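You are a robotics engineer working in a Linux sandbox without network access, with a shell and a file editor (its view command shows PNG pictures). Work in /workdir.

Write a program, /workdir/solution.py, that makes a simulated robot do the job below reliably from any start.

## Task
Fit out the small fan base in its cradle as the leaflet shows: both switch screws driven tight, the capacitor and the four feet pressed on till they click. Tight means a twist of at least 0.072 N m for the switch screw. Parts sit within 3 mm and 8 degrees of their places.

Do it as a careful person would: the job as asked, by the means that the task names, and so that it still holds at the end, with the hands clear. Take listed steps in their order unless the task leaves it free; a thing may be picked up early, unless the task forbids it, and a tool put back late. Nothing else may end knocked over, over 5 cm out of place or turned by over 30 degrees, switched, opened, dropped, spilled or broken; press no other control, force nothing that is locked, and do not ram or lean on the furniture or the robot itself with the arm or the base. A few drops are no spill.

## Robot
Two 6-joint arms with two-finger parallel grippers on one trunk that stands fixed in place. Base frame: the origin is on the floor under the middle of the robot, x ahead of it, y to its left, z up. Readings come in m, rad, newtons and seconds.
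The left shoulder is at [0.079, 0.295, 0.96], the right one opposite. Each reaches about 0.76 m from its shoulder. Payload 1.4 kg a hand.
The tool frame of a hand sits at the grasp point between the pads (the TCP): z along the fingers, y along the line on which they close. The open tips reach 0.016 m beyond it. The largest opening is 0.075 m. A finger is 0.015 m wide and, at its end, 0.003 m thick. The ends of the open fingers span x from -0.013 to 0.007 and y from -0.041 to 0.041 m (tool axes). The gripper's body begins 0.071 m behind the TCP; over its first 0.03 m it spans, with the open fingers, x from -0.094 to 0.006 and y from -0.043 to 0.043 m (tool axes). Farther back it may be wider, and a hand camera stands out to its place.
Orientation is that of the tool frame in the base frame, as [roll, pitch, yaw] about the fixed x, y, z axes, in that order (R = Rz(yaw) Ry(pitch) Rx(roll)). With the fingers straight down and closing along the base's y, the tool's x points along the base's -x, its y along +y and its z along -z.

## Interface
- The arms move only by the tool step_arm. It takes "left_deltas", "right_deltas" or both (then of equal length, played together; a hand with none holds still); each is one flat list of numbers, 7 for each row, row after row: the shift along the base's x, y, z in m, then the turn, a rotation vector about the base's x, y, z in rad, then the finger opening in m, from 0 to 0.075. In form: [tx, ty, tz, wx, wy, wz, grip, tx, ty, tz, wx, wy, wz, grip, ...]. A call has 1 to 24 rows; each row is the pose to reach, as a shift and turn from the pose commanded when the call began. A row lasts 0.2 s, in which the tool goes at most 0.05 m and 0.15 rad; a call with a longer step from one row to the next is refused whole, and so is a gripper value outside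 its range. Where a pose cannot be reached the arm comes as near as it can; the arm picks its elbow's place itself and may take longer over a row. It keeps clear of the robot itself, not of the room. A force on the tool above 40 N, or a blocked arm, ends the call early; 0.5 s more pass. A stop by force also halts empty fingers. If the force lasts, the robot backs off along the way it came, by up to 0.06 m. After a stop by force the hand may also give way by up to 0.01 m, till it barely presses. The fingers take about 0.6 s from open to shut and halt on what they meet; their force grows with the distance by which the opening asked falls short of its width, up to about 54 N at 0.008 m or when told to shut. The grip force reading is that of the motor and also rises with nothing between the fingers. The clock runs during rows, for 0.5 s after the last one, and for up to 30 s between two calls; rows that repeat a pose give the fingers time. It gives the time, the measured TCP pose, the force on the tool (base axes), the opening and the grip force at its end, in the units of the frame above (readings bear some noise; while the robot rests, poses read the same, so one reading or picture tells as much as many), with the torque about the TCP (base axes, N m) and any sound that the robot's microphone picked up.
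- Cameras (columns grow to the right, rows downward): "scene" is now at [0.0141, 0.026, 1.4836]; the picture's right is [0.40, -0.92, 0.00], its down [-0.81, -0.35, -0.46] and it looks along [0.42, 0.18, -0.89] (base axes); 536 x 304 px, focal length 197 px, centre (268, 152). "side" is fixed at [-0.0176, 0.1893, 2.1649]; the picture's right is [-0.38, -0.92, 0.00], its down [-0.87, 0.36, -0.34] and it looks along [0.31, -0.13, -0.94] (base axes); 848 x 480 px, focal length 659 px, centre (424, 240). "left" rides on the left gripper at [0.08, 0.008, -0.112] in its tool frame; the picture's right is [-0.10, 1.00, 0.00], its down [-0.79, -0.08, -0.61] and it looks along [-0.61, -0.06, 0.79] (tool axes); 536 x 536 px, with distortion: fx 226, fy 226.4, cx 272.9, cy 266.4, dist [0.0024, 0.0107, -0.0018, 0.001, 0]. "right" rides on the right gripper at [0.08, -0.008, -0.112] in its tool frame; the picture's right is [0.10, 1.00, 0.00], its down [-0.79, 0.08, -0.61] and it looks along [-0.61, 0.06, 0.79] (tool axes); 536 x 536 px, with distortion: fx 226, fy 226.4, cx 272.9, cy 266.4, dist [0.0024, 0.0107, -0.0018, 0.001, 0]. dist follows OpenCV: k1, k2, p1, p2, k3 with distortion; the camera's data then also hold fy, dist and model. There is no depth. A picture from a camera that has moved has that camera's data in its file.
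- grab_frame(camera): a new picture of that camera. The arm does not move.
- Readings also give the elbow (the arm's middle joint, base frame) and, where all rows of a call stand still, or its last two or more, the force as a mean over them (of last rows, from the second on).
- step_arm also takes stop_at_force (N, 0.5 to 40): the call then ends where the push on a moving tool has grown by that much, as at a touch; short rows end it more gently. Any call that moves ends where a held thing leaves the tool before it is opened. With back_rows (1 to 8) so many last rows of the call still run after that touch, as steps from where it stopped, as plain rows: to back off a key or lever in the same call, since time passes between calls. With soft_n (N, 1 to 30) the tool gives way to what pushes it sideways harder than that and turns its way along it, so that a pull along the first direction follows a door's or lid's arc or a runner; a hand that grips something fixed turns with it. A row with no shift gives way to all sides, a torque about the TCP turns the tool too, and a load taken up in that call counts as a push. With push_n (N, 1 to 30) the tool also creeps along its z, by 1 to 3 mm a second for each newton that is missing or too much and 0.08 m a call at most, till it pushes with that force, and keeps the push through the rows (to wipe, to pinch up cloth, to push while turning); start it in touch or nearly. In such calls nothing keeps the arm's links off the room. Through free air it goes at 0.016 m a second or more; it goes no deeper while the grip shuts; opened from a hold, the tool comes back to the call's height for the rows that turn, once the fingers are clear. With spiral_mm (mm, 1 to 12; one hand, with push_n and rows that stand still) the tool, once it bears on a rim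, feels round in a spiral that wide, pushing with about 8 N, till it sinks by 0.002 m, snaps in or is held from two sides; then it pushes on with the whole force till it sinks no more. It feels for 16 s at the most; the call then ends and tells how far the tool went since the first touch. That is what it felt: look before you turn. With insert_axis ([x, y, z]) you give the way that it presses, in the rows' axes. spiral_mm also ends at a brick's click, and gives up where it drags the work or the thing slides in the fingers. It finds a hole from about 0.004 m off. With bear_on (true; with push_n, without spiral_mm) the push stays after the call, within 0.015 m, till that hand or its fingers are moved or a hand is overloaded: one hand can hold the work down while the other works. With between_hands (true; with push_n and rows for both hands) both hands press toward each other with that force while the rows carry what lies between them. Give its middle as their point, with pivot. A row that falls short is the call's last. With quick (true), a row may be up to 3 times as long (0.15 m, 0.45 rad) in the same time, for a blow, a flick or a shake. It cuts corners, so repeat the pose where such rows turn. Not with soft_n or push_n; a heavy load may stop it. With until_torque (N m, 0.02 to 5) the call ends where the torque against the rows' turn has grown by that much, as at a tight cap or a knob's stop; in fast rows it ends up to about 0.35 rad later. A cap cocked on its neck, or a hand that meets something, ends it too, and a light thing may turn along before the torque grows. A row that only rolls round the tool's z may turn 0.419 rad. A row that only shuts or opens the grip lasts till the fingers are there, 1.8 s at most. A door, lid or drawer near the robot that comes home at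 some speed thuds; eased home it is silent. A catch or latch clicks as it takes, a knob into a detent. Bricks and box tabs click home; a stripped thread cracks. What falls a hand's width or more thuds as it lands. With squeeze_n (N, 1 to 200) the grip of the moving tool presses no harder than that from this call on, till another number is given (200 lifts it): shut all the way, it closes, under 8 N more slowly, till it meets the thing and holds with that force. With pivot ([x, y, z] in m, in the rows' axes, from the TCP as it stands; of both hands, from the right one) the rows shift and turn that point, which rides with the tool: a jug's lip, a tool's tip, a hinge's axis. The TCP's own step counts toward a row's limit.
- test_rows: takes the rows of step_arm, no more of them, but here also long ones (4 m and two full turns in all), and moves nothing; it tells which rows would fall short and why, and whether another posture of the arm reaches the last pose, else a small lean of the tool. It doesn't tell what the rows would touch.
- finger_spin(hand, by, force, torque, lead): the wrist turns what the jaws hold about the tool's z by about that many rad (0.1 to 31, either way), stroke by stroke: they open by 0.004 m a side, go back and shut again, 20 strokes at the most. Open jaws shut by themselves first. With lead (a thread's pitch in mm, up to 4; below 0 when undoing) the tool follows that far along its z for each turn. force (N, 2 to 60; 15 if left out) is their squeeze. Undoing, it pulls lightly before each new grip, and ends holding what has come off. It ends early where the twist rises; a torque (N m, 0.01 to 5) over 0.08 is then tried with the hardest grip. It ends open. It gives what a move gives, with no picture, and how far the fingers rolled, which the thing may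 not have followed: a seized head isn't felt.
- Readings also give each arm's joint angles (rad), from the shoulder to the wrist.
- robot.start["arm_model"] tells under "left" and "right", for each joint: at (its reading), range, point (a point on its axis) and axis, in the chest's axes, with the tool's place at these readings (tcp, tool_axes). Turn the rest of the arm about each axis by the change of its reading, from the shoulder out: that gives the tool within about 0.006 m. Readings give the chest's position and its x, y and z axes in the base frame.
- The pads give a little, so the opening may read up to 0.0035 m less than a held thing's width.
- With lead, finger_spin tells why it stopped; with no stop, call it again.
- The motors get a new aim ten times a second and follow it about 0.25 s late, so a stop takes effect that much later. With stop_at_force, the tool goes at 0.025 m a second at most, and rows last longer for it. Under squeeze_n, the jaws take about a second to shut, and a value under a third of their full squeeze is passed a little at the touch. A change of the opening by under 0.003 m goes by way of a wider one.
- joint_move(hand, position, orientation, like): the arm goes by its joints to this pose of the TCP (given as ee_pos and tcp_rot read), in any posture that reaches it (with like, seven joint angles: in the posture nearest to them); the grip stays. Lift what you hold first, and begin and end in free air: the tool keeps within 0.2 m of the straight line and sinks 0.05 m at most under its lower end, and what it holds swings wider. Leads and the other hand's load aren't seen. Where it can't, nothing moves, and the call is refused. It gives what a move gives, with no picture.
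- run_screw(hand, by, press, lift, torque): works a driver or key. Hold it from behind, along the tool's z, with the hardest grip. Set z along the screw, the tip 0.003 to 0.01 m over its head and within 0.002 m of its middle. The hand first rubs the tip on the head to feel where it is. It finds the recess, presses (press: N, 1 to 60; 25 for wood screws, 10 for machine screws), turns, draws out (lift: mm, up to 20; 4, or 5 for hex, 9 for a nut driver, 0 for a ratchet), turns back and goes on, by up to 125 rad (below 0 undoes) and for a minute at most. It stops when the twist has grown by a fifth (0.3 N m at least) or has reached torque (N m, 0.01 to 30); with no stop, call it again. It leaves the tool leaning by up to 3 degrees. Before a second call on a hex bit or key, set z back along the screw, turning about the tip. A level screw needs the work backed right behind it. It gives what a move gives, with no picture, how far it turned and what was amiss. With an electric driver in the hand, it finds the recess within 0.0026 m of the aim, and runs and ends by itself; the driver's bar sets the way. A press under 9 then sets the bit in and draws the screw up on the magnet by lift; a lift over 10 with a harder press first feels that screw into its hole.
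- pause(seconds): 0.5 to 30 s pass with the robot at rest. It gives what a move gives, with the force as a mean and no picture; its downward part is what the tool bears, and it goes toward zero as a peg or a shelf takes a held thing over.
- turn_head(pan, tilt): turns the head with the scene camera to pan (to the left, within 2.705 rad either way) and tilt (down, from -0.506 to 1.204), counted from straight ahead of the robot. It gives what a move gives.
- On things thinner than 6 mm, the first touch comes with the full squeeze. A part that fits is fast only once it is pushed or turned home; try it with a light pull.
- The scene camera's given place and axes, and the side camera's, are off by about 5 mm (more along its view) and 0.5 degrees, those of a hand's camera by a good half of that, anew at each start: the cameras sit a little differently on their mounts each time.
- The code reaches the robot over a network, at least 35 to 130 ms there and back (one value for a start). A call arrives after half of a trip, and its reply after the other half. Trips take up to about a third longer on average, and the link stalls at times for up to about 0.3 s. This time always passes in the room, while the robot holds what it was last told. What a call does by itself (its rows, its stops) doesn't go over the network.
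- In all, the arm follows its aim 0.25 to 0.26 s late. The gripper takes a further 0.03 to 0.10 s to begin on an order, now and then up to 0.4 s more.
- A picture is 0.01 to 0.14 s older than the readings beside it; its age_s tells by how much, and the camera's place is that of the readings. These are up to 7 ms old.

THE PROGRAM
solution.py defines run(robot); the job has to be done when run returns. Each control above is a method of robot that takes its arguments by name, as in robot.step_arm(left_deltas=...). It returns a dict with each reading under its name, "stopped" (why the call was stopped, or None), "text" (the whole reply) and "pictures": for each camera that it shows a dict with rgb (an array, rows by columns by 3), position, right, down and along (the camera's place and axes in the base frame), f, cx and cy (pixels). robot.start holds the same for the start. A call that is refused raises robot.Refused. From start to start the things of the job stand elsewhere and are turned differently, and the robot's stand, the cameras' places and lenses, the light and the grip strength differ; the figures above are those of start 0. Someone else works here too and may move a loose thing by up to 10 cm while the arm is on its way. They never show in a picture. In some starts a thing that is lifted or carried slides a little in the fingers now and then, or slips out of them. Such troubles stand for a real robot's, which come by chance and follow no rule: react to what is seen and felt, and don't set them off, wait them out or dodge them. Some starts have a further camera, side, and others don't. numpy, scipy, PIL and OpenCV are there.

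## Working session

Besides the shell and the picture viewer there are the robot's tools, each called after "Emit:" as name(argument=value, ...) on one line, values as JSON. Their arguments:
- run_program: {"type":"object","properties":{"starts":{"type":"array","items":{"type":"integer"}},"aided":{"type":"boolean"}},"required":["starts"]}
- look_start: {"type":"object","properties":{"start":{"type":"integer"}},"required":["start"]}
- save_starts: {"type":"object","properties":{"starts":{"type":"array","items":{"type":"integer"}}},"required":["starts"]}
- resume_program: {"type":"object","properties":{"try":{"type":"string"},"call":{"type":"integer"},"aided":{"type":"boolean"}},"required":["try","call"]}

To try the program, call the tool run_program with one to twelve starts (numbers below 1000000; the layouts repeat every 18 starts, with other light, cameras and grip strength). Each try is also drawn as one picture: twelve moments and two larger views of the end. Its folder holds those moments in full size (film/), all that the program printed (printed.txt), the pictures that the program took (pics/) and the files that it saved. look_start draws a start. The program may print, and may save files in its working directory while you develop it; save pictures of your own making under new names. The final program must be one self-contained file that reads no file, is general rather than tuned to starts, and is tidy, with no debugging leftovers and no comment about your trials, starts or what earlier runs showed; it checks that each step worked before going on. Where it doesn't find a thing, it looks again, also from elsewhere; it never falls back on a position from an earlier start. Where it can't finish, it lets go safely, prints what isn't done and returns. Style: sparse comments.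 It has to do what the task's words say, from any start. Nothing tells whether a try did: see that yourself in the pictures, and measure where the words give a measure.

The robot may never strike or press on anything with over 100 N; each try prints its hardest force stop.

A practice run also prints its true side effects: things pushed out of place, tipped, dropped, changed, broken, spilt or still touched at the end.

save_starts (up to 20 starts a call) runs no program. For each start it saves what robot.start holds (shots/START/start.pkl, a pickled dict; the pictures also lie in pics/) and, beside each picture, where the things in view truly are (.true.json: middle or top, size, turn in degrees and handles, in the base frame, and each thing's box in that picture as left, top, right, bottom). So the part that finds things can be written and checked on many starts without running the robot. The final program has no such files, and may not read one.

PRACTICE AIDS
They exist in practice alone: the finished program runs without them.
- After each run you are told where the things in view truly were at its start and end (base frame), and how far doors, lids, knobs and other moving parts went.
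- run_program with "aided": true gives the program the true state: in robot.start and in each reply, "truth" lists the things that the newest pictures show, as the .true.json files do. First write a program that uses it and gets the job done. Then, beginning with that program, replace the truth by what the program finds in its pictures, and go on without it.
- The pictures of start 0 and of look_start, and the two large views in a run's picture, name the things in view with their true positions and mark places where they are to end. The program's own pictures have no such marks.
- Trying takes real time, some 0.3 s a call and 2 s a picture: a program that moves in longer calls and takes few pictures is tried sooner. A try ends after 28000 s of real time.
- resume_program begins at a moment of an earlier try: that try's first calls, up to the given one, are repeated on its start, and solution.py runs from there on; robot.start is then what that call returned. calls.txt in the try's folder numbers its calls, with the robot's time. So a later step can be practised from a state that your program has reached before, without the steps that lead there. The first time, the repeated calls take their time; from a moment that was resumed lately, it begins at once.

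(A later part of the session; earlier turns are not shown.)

```bash
cd /workdir; cat src/hand.py src/kinds.py src/arm.py
```

```text
# ---------------------------------------------------------------- the hand

DOWN = np.diag([-1.0, 1, -1])
# height along the tool, front and back edge of the pad, thickness
FINGER = np.array([[-60, 10, -58, 23], [-36, 7.7, -41.9, 15.9], [-6, 4.8, -22.5, 7], [11, 6.3, -10.2, 3.4], [16, 5.75, -4.3, 2.5]])

CAMERA = Shape().prism(rect(36, 36), -28, 10, edges='').prism(rect(20, 90, 0, (0, 45)), -20, 45, edges='').done()
FOREARM = Shape().prism(disc(100, n=8), -50, 350, edges='').done()


def finger_cut(level, y):
    _, front, back, thick = level
    cut = np.array([[front, 0], [front, thick], [back, min(thick, 4)], [back, 0]])
    return (cut + (0, abs(y)))[::1 if y > 0 else -1] * (1, 1 if y > 0 else -1)


def finger_outline(gap):
    s = Shape(1.5, -np.ones(3))
    for y in (-gap / 2 - 0.3, gap / 2 + 0.3):
        for a, b in zip(FINGER[1:], FINGER[2:]):
            s.prism(finger_cut(a, y), a[0], b[0], finger_cut(b, y), edges='ST' if b[0] == 16 else 'S')
    return s.done()


@functools.lru_cache(None)
def hand_shape(gap):
    s = Shape(1.5).prism(rect(104, 100, 0, (-43, 0)), -210, -68, edges='')
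    for y in (-gap / 2 - 1e-3, gap / 2 + 1e-3):
        s.prism(rect(104, 26, 0, (-43, y + math.copysign(12, y))), -72, -58, edges='')
        for a, b in zip(FINGER, FINGER[1:]):
            s.prism(finger_cut(a, y), a[0], b[0], finger_cut(b, y), edges='')
    return s.done()


@functools.lru_cache(None)
def hand_balls(gap, side):
    """The hand as balls (x, y, z, radius) in the tool frame."""
    out = []
    for i, z in enumerate(np.r_[16:-14:-3, -14:-61:-4.6]):
        front, back, thick = (np.interp(z, FINGER[:, 0], FINGER[:, k]) for k in (1, 2, 3))
        cut = [(front, 0), (front, thick), (back, min(thick, 4))] + [(back, 0), ((front + back) / 2, thick / 2 + 1.2)] * (i % 3 == 0)
        out += [(x, k * (gap / 2 + y), z, 0) for x, y in cut for k in (-1, 1)]
    out += [(x, y, -80, 10) for x in (-84, -58, -30, -2) for y in np.linspace(-1, 1, 5) * max(33, gap / 2 + 15)]
    out += [(-44, 0, -120, 36), (-44, 0, -160, 42), (-44, 0, -200, 45), (86, 8 * side, -120, 18)]
    out += [(x, x / 10 * side, -103 - x / 5, 8) for x in (15, 30, 45, 60)]
    return np.array(out, float) * MM


def pad_overlap(xz):
    """How far the points lie inside the pad's outline."""
    x, z = xz.T
    return np.min([16 - z, np.interp(z, FINGER[:, 0], FINGER[:, 1]) - x, (x - np.interp(z, FINGER[:, 0], FINGER[:, 2])) * 0.8, z + 14], 0)


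# ---------------------------------------------------------------- how the parts look, lie and can be held

BENCH, MAT, GREY, RED, YELLOW, BLUE, GREEN, WOOD, TEAL = range(9)
# log(red / green) and log(blue / green) of each colour, less those of the bench top
HUES = np.array([[0, 0], [-0.3, 0.09], [-0.085, 0.17], [0.6, 0.2], [0.08, -0.6], [-0.4, 0.65], [-0.45, -0.22], [0.18, -0.1], [-0.8, 0.32]])


class Kind:
    """holds: (middle, closing axis, width, half the size of the faces held, cost). turns: how many turns about z leave it the same."""

    def __init__(self, shape, colour, shade, turns, holds=(), depths=(), tips=()):
        self.shape, self.colour, self.shade, self.holds, self.depths = shape, colour, shade, holds, depths
        self.turns = np.array([flat(0, 0, 0, 2 * math.pi * k / turns) for k in range(turns)])
        self.round, self.mass, self.ease = turns > 4, 0.0, 1.4
        self.middle = (shape.hull.max(0) + shape.hull.min(0)) / 2
        self.rests = [self.resting(rot(np.radians(tip))) for tip in ((0, 0, 0), *tips)]
        self.blob, self.give = shape.hull[ConvexHull(shape.hull).vertices], np.array([1.0, 0.015])

    def off_shade(self, shade):
        return max(0, abs(shade - self.shade) - 0.22) if self.colour == GREY else 0

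    def resting(self, R):
        at = R @ self.middle
        return pose(R, (-at[0], -at[1], -(self.shape.hull @ R[2]).min()))

    def grips(self):
        """The tool's poses in the part's frame, with the width held and a cost."""
        found, grid = [], np.array([(u, v) for u in np.linspace(-1, 1, 9) for v in np.linspace(-1, 1, 9)])
        for point, axis, width, size, cost in self.holds:
            balls, hand = hand_balls(round(width + 2), 0), hand_shape(round(width + 2))
            up = EZ if axis[2] == 0 else EY
            along = np.cross(axis, up)
            face = grid * size @ np.array([along, up])
            for angle in np.radians(np.arange(0, 360, 6)):
                z = rot(axis * angle) @ -up
                R = np.c_[np.cross(axis, z), axis, z]
                for aside, depth in ((a, d) for a in (-3, 0.7, 4) for d in self.depths):
                    at = np.array([aside - max(depth, 0) / 3, 0, 16 - depth])
                    inside = pad_overlap((face @ R + at)[:, ::2])
                    G = pose(R, (np.array(point) - R @ at) * MM)
                    if inside.max() > 1.9 and (self.shape.depth(apply(G, balls[:, :3])) - balls[:, 3]).min() > 0.0005 \
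                            and hand.depth(apply(inv(G), self.shape.skin)).min() > 0:
                        offset = np.average(face @ along, weights=inside.clip(0))
                        found.append((G, width * MM, cost + 2.5 * max(0, 1 - inside.max() / 5.5) ** 2 + (offset / 6) ** 2))
        return [np.array(column) for column in zip(*found)]


def flat_holds(point, width, size):
    return [(point, EZ * k, width, size, 1) for k in (-1, 1)]


SIDES = [(90, 0, 0), (0, 90, 0), (180, 0, 0)]
KEY = key_shape()
KEY_HOLDS = [((0, 0, 20.2), EY, 11.7, (6.8, 5.7), 0), ((0, 0, 20.2), EX, 13.7, (5.8, 5.7), 0),
             ((0, 0, 7), EY, 16.2, (10, 5.5), 1), ((0, 0, 7), EX, 20.2, (8, 5.5), 1)]
KEY_TIPS = [(83, 0, 0), (105, 0, 0), (0, 83, 0), (0, 109, 0), (180, 0, 0)]
KINDS = {name + ' key': Kind(KEY, colour, 0, 2, KEY_HOLDS, (-3, -1, 1, 3), KEY_TIPS)
         for name, colour in (('red', RED), ('white', GREY), ('yellow', YELLOW), ('blue', BLUE))}
KINDS.update({
    'switch': Kind(switch_shape(), GREY, -0.7, 2, [((0, y, 8), EX, 27.3, (9, 7.6), abs(y) / 40) for y in (0, -18, 18, -35, 35)]
                   + flat_holds((8, 0, 7.8), 15.6, (5, 15)), (-2, 1, 4), [(0, 90, 0), (0, 155, 0)]),
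    'screw': Kind(SCREW, GREY, -0.15, 24, [((0, 0, 13.2), EY, 9, (0, 1.1), 0)], (1, 2, 3.5, 5), [(0, 80, 0), (0, 180, 0)]),
    'capacitor': Kind(capacitor_shape(), GREY, 0.1, 2, [((0, 0, 14.5), EX, 24, (15, 0), 0), ((0, 0, 16), EY, 42, (7, 8), 0)],
                      (-2, 1, 4, 6), [(0, 102, 0)]),
    'terminal': Kind(terminal_shape(), GREEN, 0, 2, [((0, 0, 7), EY, 32, (5.7, 6.8), 0), ((0, 0, 7), EX, 15.9, (13.8, 6.8), 0)]
                     + flat_holds((0, 0, 7.4), 14.8, (5, 13)), (-3, 0, 3), SIDES),
    'weight': Kind(weight_shape(), GREY, -0.6, 2, [((0, 0, 9), EY, 44, (12.8, 9), 0), ((0, 0, 9), EX, 34, (17.8, 9), 0)]
                   + flat_holds((0, 0, 9), 18, (17, 22)), (-5, -2, 2), SIDES[:2]),
    'grommet': Kind(grommet_shape(), GREY, -1.1, 2, [((0, 0, 7.3), EX, 13.3, (11, 7.3), 0), ((0, 0, 7.3), EY, 22, (6.6, 7.3), 0)]
                    + flat_holds((0, 0, 7.3), 14.6, (6.6, 11)), (-4, -2, 0, 3), SIDES),
    'plate': Kind(plate_shape(), GREY, -0.7, 2, [((0, 0, 7.8), EX, 12, (20, 4.6), 0), ((0, 0, 7.8), EY, 40, (6, 4.6), 0.3)], (-2, -0.5, 1, 2.5)),
    'foot': Kind(FOOT, GREY, -0.2, 24, [((0, 0, 16.2), EY, 20, (0, 4.7), 0)], (-2, -0.5, 1, 2.5, 6), [(0, 58.7, 0), (0, 90, 0), (0, 180, 0)]),
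    'driver': Kind(DRIVER, YELLOW, 0, 24, [((0, 0, z), EY, 23, (0, 12), 0) for z in (115, 95)], (12,), [(0, 96, 0)]),
    'parts block': Kind(PARTS_BLOCK, WOOD, 0, 2),
    'tool block': Kind(TOOL_BLOCK, WOOD, 0, 4),
})
KINDS['driver'].blob, KINDS['driver'].give = DRIVER.hull[DRIVER.hull[:, 2] > 0.054], np.array([1.0, 0.04])
KINDS['driver'].rests[0][2, 3] = 0.0055
KINDS['plate'].rests[0][2, 3], KINDS['plate'].give = 0.010, np.array([4.0, 0.08])
NUMBER = {'screw': 2, 'foot': 4}
KINDS['screw'].ease, KINDS['foot'].ease, KINDS['plate'].ease = 0.9, 1.1, 1.1


# ---------------------------------------------------------------- the arms

FRICTION, SAG = np.array([[9, 32, 18, 16, 16, 12], [0, -4, -4, 0.5, 0, 0]]) * 1e-3
# a short pulse of the aim moves a joint by GAIN times what the pulse has beyond BREAKAWAY
GAIN, BREAKAWAY = np.array([0.8, 0.68, 0.62, 0.54, 0.6, 0.62]), np.array([12, 28, 16, 11, 14.5, 12.5]) * 1e-3
SCATTER = np.array([2.5, 2, 4, 2, 1.3, 1.5]) * 1e-3
STIFFNESS = np.array([80, 80, 80, 40, 10, 10.0])
LOWEST, HIGHEST = np.array([-9, -9, 0.42, -9, -9, -9]), np.array([9, 9, 2.55, 9, 9, 9])
OPEN = 0.075


class Trouble(Exception):
    pass


def gravity_torque(chain, F):
    tau = np.zeros(6)
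    at = np.array([apply(M, p) for M, p in zip(F, chain.P)])
    ax = np.array([M[:3, :3] @ a for M, a in zip(F, chain.A)])
    masses = ((1, chain.P[1] + (0, 0, 0.13), 1.47), (2, chain.P[2] + (-0.05, 0, 0.12), 0.98), (3, chain.P[3] + (0, 0, 0.04), 0.47),
              (4, chain.wrist, 0.4), (5, apply(chain.home, (-0.04, 0, -0.09)), 0.6))
    for i, p, m in masses:
        lever = apply(F[i], p) - at[:i + 1]
        tau[:i + 1] += 9.81 * m * (ax[:i + 1, 1] * lever[:, 0] - ax[:i + 1, 0] * lever[:, 1])
    return tau


class Arm:
    # errors: joint zeros, sag, gear play, the shoulder's place, the camera's place (6 each)
    USUAL = np.r_[[0] * 6, 0, 0.5, 1.5, 3.5, 3.5, 0, -2.6, -1.8, -0.5, -0.8, -2, -1.4, [0] * 12] * 1e-3
    SPREAD = np.r_[8, 12, 12, 50, 25, 45, 0.1, 0.5, 1, 2, 4, 0.1, 0.4, [0.8] * 5, 2, 2, 2, 2, 2, 0.1, 3, 3, 3, 5, 5, 5] * 1e-3

    def __init__(self, robot, name):
        self.robot, self.name, self.chain = robot, name, Chain(robot.start, name)
        self.side, self.root = self.chain.side, self.chain.P[0]
        self.note(robot.start)
        self.lens = inv(self.chain.fk(self.q)) @ View(robot.start['pictures'][name]).told
        self.errors, self.sure = self.USUAL.copy(), None
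        self.sent, self.grip = self.chain.fk(self.q), min(self.gap, OPEN)
        self.play, self.load = np.zeros(6), None
        self.tint, self.dbg = np.array([0.12, -0.23]), []
        elbow, wrist = self.chain.P[2:4]
        self.forearm = pose(rot(EY * math.atan2(*(wrist - elbow)[::2])), elbow)

    def note(self, reply):
        """The pose is read more finely than the joints, but says little about a nearly straight elbow: use both."""
        q = np.array(reply[self.name + '_joint angles'])[[0, 1, 3, 4, 5, 6]]
        T, R = self.chain.fk(q), Rotation.from_euler('xyz', reply[self.name + '_tcp_rot']).as_matrix()
        weight = np.repeat([12, 2], 3)
        J = self.chain.jacobian(q) * weight[:, None]
        left = np.r_[reply[self.name + '_ee_pos'] - T[:3, 3], rotvec(R @ T[:3, :3].T)] * weight
        self.q = q + np.linalg.solve(J.T @ J + np.eye(6), J.T @ left)
        self.gap, self.reply = reply[self.name + '_finger_gap'], reply

    # where the hand truly is

    def links(self, q, play, tau=None):
        e = self.errors
        tau = gravity_torque(self.chain, self.chain.frames(q)) if tau is None else tau
        stand = pose(None, self.root) @ twist(e[18:24]) @ pose(None, -self.root)
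        return stand, q + e[:6] + e[6:12] * tau + e[12:18] * play

    def tool(self, q=None):
        stand, true = self.links(self.q, self.play) if q is None else self.links(q, 0)
        return stand @ self.chain.fk(true)

    def mount(self):
        return self.lens @ twist(self.errors[24:])

    def reach(self, tools):
        """For the tool's poses the true joint angles, and the room left to the limits."""
        true, room = self.chain.ik(pose(None, self.root) @ inv(twist(self.errors[18:24])) @ pose(None, -self.root) @ tools)
        q = true - self.errors[:6]
        limits = np.minimum(q - np.maximum(self.chain.lo + FRICTION, LOWEST), np.minimum(self.chain.hi - FRICTION, HIGHEST) - q)
        return true, np.minimum(limits.min(-1), np.where(room < 0, room, 9))

    def solve(self, T):
        """The readings at which the tool is at T, and the room left."""
        true, room = self.reach(T)
        return 2 * true - self.links(true, 0)[1], room

    def measure_mount(self, views):
        """The fingers in the pictures tell how the camera sits on the hand."""
        bare = [copy.copy(v) for v in views]
        for v in bare:
            v.T, v.hiders = self.lens, []
        fit = fit_edges([finger_outline(v.gap / MM) for v in bare], np.eye(4), bare, Arm.SPREAD[24:], (12, 10, 8, 6, 4, 3, 2, 1.5, 1.5))
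        if fit.share > 0.5:
            blur = 9 * np.linalg.inv(fit.info + np.eye(6) * 1e2) + np.diag([0.25e-3] * 3 + [1e-3] * 3) ** 2
            A = adjoint(self.lens)
            self.sure = untwist(inv(self.lens) @ inv(fit.T) @ self.lens), A.T @ np.linalg.inv(blur) @ A

    def balls(self, gap=None):
        hand = hand_balls(round((self.grip if gap is None else gap) / MM), self.side)
        if self.load is None:
            return hand
        pts = apply(self.load.held, self.load.shape.skin)
        return np.vstack([hand, np.c_[pts, np.zeros(len(pts))]])

    def solids(self):
        tool = self.tool()
        parts = [(hand_shape(round(self.gap / MM)), tool), (CAMERA, tool @ self.lens), (FOREARM, self.chain.frames(self.q)[2] @ self.forearm)]
        return parts + ([(self.load.shape, tool @ self.load.held)] if self.load else [])

    # moving

    def send(self, aims, grip=None, **options):
        """One row for each of these motor aims, and more where a step would be too long."""
        self.grip = self.grip if grip is None else float(np.clip(grip, 0, OPEN))
        far = 2.8 if options.get('quick') else 0.95
        poses, last = [], self.sent
        for q in aims:
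            T = self.chain.fk(np.clip(q, np.maximum(self.chain.lo + 0.003, LOWEST - 0.13), self.chain.hi - 0.003))
            d = untwist(inv(last) @ T)
            n = max(1, math.ceil(max(np.linalg.norm(d[:3]) / 0.05, np.linalg.norm(d[3:]) / 0.15) / far))
            poses += [between(last, T, k / n) for k in range(1, n + 1)]
            last = T
        text = ''
        while poses:
            rows = [np.r_[T[:3, 3] - self.sent[:3, 3], rotvec(T[:3, :3] @ self.sent[:3, :3].T), self.grip] for T in poses[:24]]
            n = next((i for i, r in enumerate(rows) if np.linalg.norm(r[3:6]) > 2.8), len(rows))
            self.note(self.robot.step_arm(**{self.name + '_deltas': np.ravel(rows[:n]).tolist()}, **options))
            self.sent, poses, text = poses[n - 1], poses[n:], text + self.reply['text']
            if self.reply['stopped']:
                self.sent = self.chain.fk(self.q)
                break
        return text

    def friction(self, q):
        return FRICTION + (0, 0.0028 * (abs(gravity_torque(self.chain, self.chain.frames(q))[1]) - 10), 0, 0, 0, 0)

    def ease(self, q, force=(0, 0, 0), at=None):
        """The motor aim that leaves the joints at ease at q, while the tool presses with this force."""
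        force = force(q) if callable(force) else force
        lever = np.zeros(3) if at is None else apply(pose(self.chain.fk(q)[:3, :3]), at)
        wrench = np.r_[force, np.cross(lever, force)] + (0, 0, 9.81 * self.load.kind.mass if self.load else 0, 0, 0, 0)
        return q + self.chain.jacobian(q).T @ wrench / STIFFNESS + SAG

    def follow(self, path, grip=None, pace=1.0, force=(0, 0, 0), at=None, **options):
        """Along the joint path, with the friction made up for."""
        aims, last = [], self.q
        for q in path:
            d = untwist(inv(self.chain.fk(last)) @ self.chain.fk(q))
            n = max(1, math.ceil(max(np.linalg.norm(d[:3]) / 0.04, np.linalg.norm(d[3:]) / 0.125, abs(q - last).max() / 0.16) / pace))
            for k in range(1, n + 1):
                self.play = np.clip(self.play + (q - last) / n / 0.003, -1, 1)
                step = last + (q - last) * k / n
                aims.append(self.ease(step, force, at) + 0.9 * self.friction(step) * self.play * np.clip(abs(q - last) / 0.004, 0, 1))
            last = q
        self.send(aims + aims[-1:], grip, **options)
        return not self.reply['stopped'] and (abs(self.q - last) < 1.5 * FRICTION + 0.03).all()

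    def shake(self, path, strength, force=(0, 0, 0), at=None):
        """Along the joint path while the motors rock to and fro, which frees the joints from their friction."""
        knots = np.linspace(0, len(strength) - 1, len(path))
        middle = [self.ease(np.array([np.interp(k, knots, column) for column in np.array(path).T]), force, at) for k in range(len(strength))]
        rock = self.friction(self.q) * (1, 1, -1, 1, 1, 1)
        self.play = np.zeros(6)
        return self.send([q + rock * s * (-1) ** i for i, (q, s) in enumerate(zip(middle, strength)) for _ in (0, 1)] + middle[-1:], quick=True)

    def dip(self, depth, force=0.0, at=None):
        """Lower the tool by the shoulder alone, on an arc that the other joints' friction keeps exact."""
        ease, step = self.ease(self.q, -EZ * force, at), -depth / self.chain.jacobian(self.q)[2, 1]
        self.play[1] = np.sign(step)
        aim = ease + np.eye(6)[1] * (step + 1.1 * self.friction(self.q)[1] * np.sign(step))
        return self.send([(ease + aim) / 2, aim, aim])

    def pulse(self, step, more=0):
        """Move some joints by a small step, while friction keeps the others where they are."""
        before, ease = self.q, self.ease(self.q)
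        kick = np.sign(step) * (BREAKAWAY + self.friction(self.q) - FRICTION + more) + step / GAIN
        text = self.send([ease + kick] * 2 + [ease + step], quick=True)
        self.play = np.clip(self.play + (self.q - before) / 0.003, -1, 1)
        return text

    def settle(self, goal, weights, offset=0, tries=10):
        """Pulse the joints that serve best, till the tool's weighted error (shift and turn, base axes) is under 1.
        goal gives the wanted pose anew after each pulse, as the play in the gears shows only in pictures."""
        more = np.zeros((2, 6))
        for turn in range(tries + 1):
            T, tool = goal(), self.tool()
            error = weights @ np.r_[(T - tool)[:3, 3], rotvec(T[:3, :3] @ tool[:3, :3].T)] + offset
            if error @ error < 1 or turn == tries:
                return np.linalg.norm(error)
            J, best = weights @ self.chain.jacobian(self.q + self.errors[:6]), (np.inf, None)
            risk = 0.02 + 0.15 * np.sum((J * SCATTER) ** 2, 0)
            for chosen in list(itertools.product((0, 1), repeat=6))[1:]:
                A = J * chosen
                step = np.linalg.solve(A.T @ A + np.eye(6) * 300, A.T @ error)
                cost = np.sum((error - J @ step) ** 2) + 300 * step @ step + np.dot(chosen, np.minimum(risk, 0.7))
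                best = min(best, (cost, step), key=lambda b: b[0])
            step, before = best[1] / max(1, abs(best[1]).max() / 0.025), self.q
            way = (step > 0).astype(int), np.arange(6)
            self.pulse(step, more[way])
            more[way] += np.clip((step - self.q + before) * np.sign(step) * 0.6, -0.003, 0.004)
            self.dbg.append((step, self.q - before, error))

    def fingers(self, grip, **options):
        return self.send([self.ease(self.q)] * 2, grip, **options)

    def anchor(self):
        """Make the commanded pose known again."""
        T = self.chain.fk(self.q)
        like = list(self.reply[self.name + '_joint angles'])
        turn = Rotation.from_matrix(T[:3, :3]).as_euler('xyz').tolist()
        try:
            self.note(self.robot.joint_move(hand=self.name, position=T[:3, 3].tolist(), orientation=turn, like=like))
        except self.robot.Refused:
            pass
        self.sent = T

    def picture(self):
        view = View(self.robot.grab_frame(camera=self.name)['pictures'][self.name])
        view.arm, view.q, view.play, view.gap = self, self.q, self.play, self.gap
        self.aim_view(view)
        return view

    def aim_view(self, view):
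        stand, true = self.links(view.q, view.play)
        view.tool = stand @ self.chain.fk(true)
        view.T = view.tool @ self.mount()
        view.hiders = [(hand_shape(round(view.gap / MM)), view.tool, 0.0012)]


class Rig:
    """Learns the arms' errors and the base's place from every picture that shows the base."""

    def __init__(self, arms, base):
        self.arms, self.base, self.sightings = arms, base, []

    def add(self, view, fit):
        tau = gravity_torque(view.arm.chain, view.arm.chain.frames(view.q))
        blur = 4 * np.linalg.inv(fit.info + np.eye(6) * 1e2) + np.diag([0.25e-3] * 3 + [0.6e-3] * 3) ** 2
        self.sightings.append((view.arm, view.q, view.play, tau, inv(view.T) @ fit.T, blur))
        for _ in range(3 if len(self.sightings) < 16 else 1):
            self.improve()

    def improve(self):
        H, b = np.diag(np.r_[[Arm.SPREAD[k % 30] ** -2 for k in range(60)], 1e2, 1e2, 1e1]), np.zeros(63)
        for i, arm in enumerate(self.arms):
            own = slice(30 * i, 30 * i + 30)
            b[own] = (arm.USUAL - arm.errors) / arm.SPREAD ** 2
            if arm.sure is not None:
                lens = slice(30 * i + 24, 30 * i + 30)
                H[lens, lens] += arm.sure[1]
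                b[lens] += arm.sure[1] @ (arm.sure[0] - arm.errors[24:])
        back = inv(self.base)
        for arm, q, play, tau, seen, blur in self.sightings:
            stand, true = arm.links(q, play, tau)
            F = [back @ stand @ M for M in arm.chain.frames(true)]
            camera = F[-1] @ arm.chain.home @ arm.mount()
            ax = np.array([M[:3, :3] @ a for M, a in zip(F, arm.chain.A)])
            joints = np.c_[np.cross([apply(M, p) for M, p in zip(F, arm.chain.P)], ax), ax].T
            J, k = np.zeros((6, 63)), 30 * self.arms.index(arm)
            J[:, k:k + 30] = np.hstack([joints, joints * tau, joints * play, adjoint(back @ pose(None, arm.root)), adjoint(camera)])
            J[:, 60:] = -np.eye(6)[:, [0, 1, 5]]
            r = untwist(camera @ seen)
            W = np.linalg.inv(blur + joints @ joints.T * 1e-3 ** 2)
            if sum(s[0] is arm for s in self.sightings) > 3:
                W = W / max(1, r @ W @ r / 20) ** 0.8
            H += J.T @ W @ J
            b -= J.T @ W @ r
        x = np.linalg.solve(H, b)
        for i, arm in enumerate(self.arms):
            arm.errors = arm.errors + x[30 * i:30 * i + 30]
        self.base = self.base @ flat(x[60], x[61], 0, x[62])
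```

```bash
cd /workdir; cat src/world.py; ls runs | tail -40 | tr '\n' ' '; grep -c "plate" runs/017_start*/log.txt
```

```text
# ---------------------------------------------------------------- the bench

TRUNK = Shape().prism(rect(300, 400, 0, (-20, 0)), 0, 1600, edges='')
for _y in (-300, 300):
    TRUNK.prism(disc(130, (60, _y), 8), 800, 1010, edges='')
TRUNK.done()
LEAFLET = Shape().prism(rect(300, 520, 0, (310, 0)), 0, 260, rect(120, 520, 0, (400, 0)), edges='').done()


class Thing:
    """T: its pose while it lies somewhere. held: its pose in the tool frame while a hand has it."""

    def __init__(self, name, T, rest):
        self.name, self.kind, self.shape = name, KINDS[name], KINDS[name].shape
        self.T, self.held, self.rest, self.fitted = T, None, rest, False

    @property
    def at(self):
        return apply(self.T, self.kind.middle)


class Bench:
    """What is known to stand where, and the ways round it."""

    def __init__(self, robot):
        self.robot = robot
        self.arms = [Arm(robot, name) for name in HANDS]
        self.rig, self.things, self.ceiling, self.clutter = None, [], TABLE + 0.16, None
        self.rng = np.random.default_rng(0)

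    @property
    def base(self):
        return self.rig.base

    def other(self, arm):
        return self.arms[arm is self.arms[0]]

    def solids(self):
        fixed = [(shape, self.base) for shape in (BASE, CRADLE, LEAFLET)] if self.rig else []
        return fixed + [(t.shape, t.T) for t in self.things if t.T is not None]

    def room(self, arm, tools, balls=None, but=None, alone=False):
        """For each of the tool's poses the least distance of the hand from everything else."""
        tools, balls = np.reshape(tools, (-1, 4, 4)), arm.balls() if balls is None else balls
        if len(tools) > 120:
            return np.concatenate([self.room(arm, tools[k:k + 120], balls, but, alone) for k in range(0, len(tools), 120)])
        pts = (balls[:, :3] @ tools[:, :3, :3].transpose(0, 2, 1) + tools[:, None, :3, 3]).reshape(-1, 3)
        r = np.tile(balls[:, 3], len(tools))
        d = pts[:, 2] - self.ceiling
        solids = [(shape, T) for shape, T in self.solids() if but is None or T is not but.T] + [(TRUNK, np.eye(4))]
        if not alone:
            other = self.other(arm)
            solids += other.solids()
        low, high = pts.min(0), pts.max(0)
        for shape, T in solids:
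            middle, within = apply(T, shape.ball[:3]), shape.ball[3] + 0.04
            if np.linalg.norm(middle - middle.clip(low, high)) < within + 0.05:
                near = np.nonzero(np.einsum('ij,ij->i', pts - middle, pts - middle) < (within + r) ** 2)[0]
                if len(near):
                    d[near] = np.minimum(d[near], shape.depth(apply(inv(T), pts[near])))
        if self.clutter is not None:
            near = pts[:, 2] - r < TABLE + 0.09
            d[near] = np.minimum(d[near], self.clutter.distance(pts[near]))
        return (d - r).reshape(len(tools), -1).min(1)

    def free(self, arm, a, b, margin):
        n = int(abs(b - a).max() / 0.06) + 3
        s = np.linspace(0, 1, n)
        room = self.room(arm, [arm.tool(a + k * (b - a)) for k in s])
        way = np.linalg.norm((arm.tool(a) - arm.tool(b))[:3, 3]) + 0.1 * abs(b - a).max()
        slope = 0.3 * way * (abs(b - a)[[0, 4, 5]].max() > 0.02)
        return (room >= np.minimum(margin, np.minimum(room[0] + slope * s, room[-1] + slope * (1 - s)) - 0.002)).all()

    def raised(self, arm, q, rise):
        T = arm.tool(q)
        inward = unit(np.r_[arm.root[:2] - T[:2, 3], 0])
        for pull in (0, 0.15, 0.3, 0.6):
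            up, room = arm.solve(shifted(T, (EZ + inward * pull) * rise))
            if room > 0:
                return up
        return q

    def route(self, arm, goal, margin=0.025):
        rises = sorted(((a, b) for a in (0, 0.04, 0.08, 0.14) for b in (0, 0.04, 0.08, 0.14)), key=sum)
        for hub in (False, True):
            for a, b in rises:
                way = [self.raised(arm, arm.q, a)] * (a > 0) + [self.raised(arm, goal, b)] * (b > 0) + [goal]
                if hub:
                    middle = (arm.q + goal) / 2
                    way.insert(int(a > 0), np.r_[middle[0], 0.25, 1.3, 1.3, middle[4:]])
                if all(self.free(arm, p, q, margin) for p, q in zip([arm.q] + way, way)):
                    return way
        return None

    def travel(self, arm, goal, grip=None, may_clear=True):
        arm.grip = arm.grip if grip is None else grip
        for _ in range(3):
            way = self.route(arm, goal)
            if way is None and may_clear:
                self.park(self.other(arm))
                way = self.route(arm, goal)
            if way is None:
                raise Trouble('no free way for the %s arm' % arm.name)
            if arm.follow(way):
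                return
            arm.anchor()
        raise Trouble('the %s arm does not get where it is sent' % arm.name)

    def park(self, arm):
        self.travel(arm, np.array([0.95 * arm.side * arm.chain.A[0, 2], -0.1, 1.55, 1.2, math.pi / 2, 0]), may_clear=False)

    # looking

    def outlooks(self, arm, target, distance, spin=None, tilt=None, merit=None):
        """Postures from which the arm's camera sees the point, the best first."""
        n, u = 2500, self.rng.uniform
        heading = math.atan2(*(target - arm.root)[1::-1]) + u(-0.5, 0.5, n) * (spin is None)
        turn = u(-2.2, 2.2, n) if spin is None else spin + u(-0.3, 0.3, n)
        lean = u(-0.3, 1.0, n) if tilt is None else tilt + u(-0.15, 0.15, n)
        R = Rotation.from_euler('ZYZ', np.c_[heading, -lean, turn]).as_matrix() @ DOWN
        aside, far = u(-0.4, 0.4, n), distance / u(0.4, 1, n)
        ray = np.einsum('nij,nj->ni', R, np.c_[u(-0.42, -0.12, n), aside, np.ones(n)])
        ray /= np.linalg.norm(ray, axis=1)[:, None]
        eyes, tools = target - ray * far[:, None], np.tile(np.eye(4), (n, 1, 1))
        tools[:, :3, :3], tools[:, :3, 3] = R, eyes - R @ arm.lens[:3, 3]
        q, room = arm.reach(tools)
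        ok = np.nonzero((room > 0.05) & (ray[:, 2] < -0.3))[0]
        cost = far / distance / (-ray[:, 2] if merit is None else 1) + aside ** 2 + 0.08 * abs(q - arm.q).max(1)
        ok = ok[np.argsort(cost[ok])][:400]
        if len(ok):
            ok = ok[self.room(arm, tools[ok]) > 0.03][:100]
        if merit is not None:
            ok = sorted(ok, key=lambda k: -merit(eyes[k]) / (1 + aside[k] ** 2))
        return [arm.solve(tools[k])[0] for k in ok[:12]]

    def face(self, arm, target, distance, **how):
        for q in self.outlooks(arm, np.asarray(target), distance, **how):
            if self.route(arm, q) is not None:
                self.travel(arm, q)
                return True
        return False

    def look_at(self, arm, target, distance, **how):
        return self.look(arm) if self.face(arm, target, distance, **how) else None

    def dress(self, view):
        view.arm.aim_view(view)
        view.hiders += [(t.shape, t.T, 0.0008) for t in self.things if t.T is not None]
        other = self.other(view.arm)
        view.hiders.append((hand_shape(round(view.beside[1] / MM)), view.beside[0], 0.003))
        for arm, tool in ((view.arm, view.tool), (other, view.beside[0])):
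            if arm.load:
                view.hiders.append((arm.load.shape, tool @ arm.load.held, 0.002))

    def look(self, arm, learn=True):
        """Take a picture; view.base is where the base stands in it, if it shows."""
        view = arm.picture()
        view.beside = self.other(arm).tool(), self.other(arm).gap
        self.dress(view)
        view.base, view.share = None, 0.0
        if len(view.visible(BASE, self.base)) > 150:
            known = sum(s[0] is arm for s in self.rig.sightings) > 3
            fit = fit_edges(BASE, self.base, [view], [0.006] * 3 + [0.02] * 3, (5, 4, 3, 2, 1.5, 1.5)) if known else None
            if fit is None or fit.share < 0.6:
                guess = view.T @ inv(swing_to_match(BASE, self.base, view, 42, (-0.1, -0.05, 0, 0.05, 0.1))) @ self.base
                other = fit_edges(BASE, guess, [view], [0.02] * 3 + [0.1] * 3, (10, 8, 6, 5, 4, 3, 2, 2, 1.5, 1.5))
                fit = other if fit is None or other.share > fit.share + 0.1 else fit
            view.share = fit.share
            if fit.share > 0.5:
                seen = inv(view.T) @ fit.T
                if learn:
                    self.rig.add(view, fit)
                    self.dress(view)
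                view.base, view.info = view.T @ seen, fit.info
        return view

    def find_base(self):
        pan, tilt = self.robot.start['head pan, tilt']
        for turn in (0, 0.4, -0.4, 0.8, -0.8):
            self.robot.turn_head(pan=pan + turn, tilt=tilt)
            view = View(self.robot.grab_frame(camera='scene')['pictures']['scene'])
            hsv = cv2.cvtColor(view.rgb, cv2.COLOR_RGB2HSV)
            teal = (abs(hsv[..., 0] - 92.0) < 9) & (hsv[..., 1] > 90) & (hsv[..., 2] > 30)
            outlines = cv2.findContours(teal.astype(np.uint8), cv2.RETR_EXTERNAL, cv2.CHAIN_APPROX_NONE)[0]
            for outline in sorted(outlines, key=cv2.contourArea, reverse=True)[:3]:
                middle, size, angle = cv2.minAreaRect(view.on_level(outline[:, 0], TABLE + 0.075)[:, :2].astype(np.float32))
                if 0.13 < min(size) < 0.2 and 0.18 < max(size) < 0.25:
                    yaw = math.radians(angle + 90 * (size[0] > size[1]))
                    yaw += math.pi * (np.dot(middle, (math.cos(yaw), math.sin(yaw))) < 0)
                    self.rig = Rig(self.arms, flat(*middle, TABLE, yaw))
                    return
        raise Trouble('the fan base is not in sight')
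014_start1 014_start2 014_start3 014_start4 014_start5 014_start6 014_start7 015_start0 016_start0 016_start1 016_start20 016_start21 017_start14 017_start17 017_start2 017_start20 017_start26 017_start32 017_start35 017_start38 017_start50 017_start8 018_start12 018_start14 018_start2 018_start20 018_start32 019_start104 019_start14 019_start32 019_start50 019_start68 019_start86 020_start2 021_start2 022_start2 023_start2 024_start2 025_start2 026_start2 runs/017_start14/log.txt:2
runs/017_start17/log.txt:13
runs/017_start2/log.txt:12
runs/017_start20/log.txt:16
runs/017_start26/log.txt:7
runs/017_start32/log.txt:0
runs/017_start35/log.txt:12
runs/017_start38/log.txt:13
runs/017_start50/log.txt:3
runs/017_start8/log.txt:17
```

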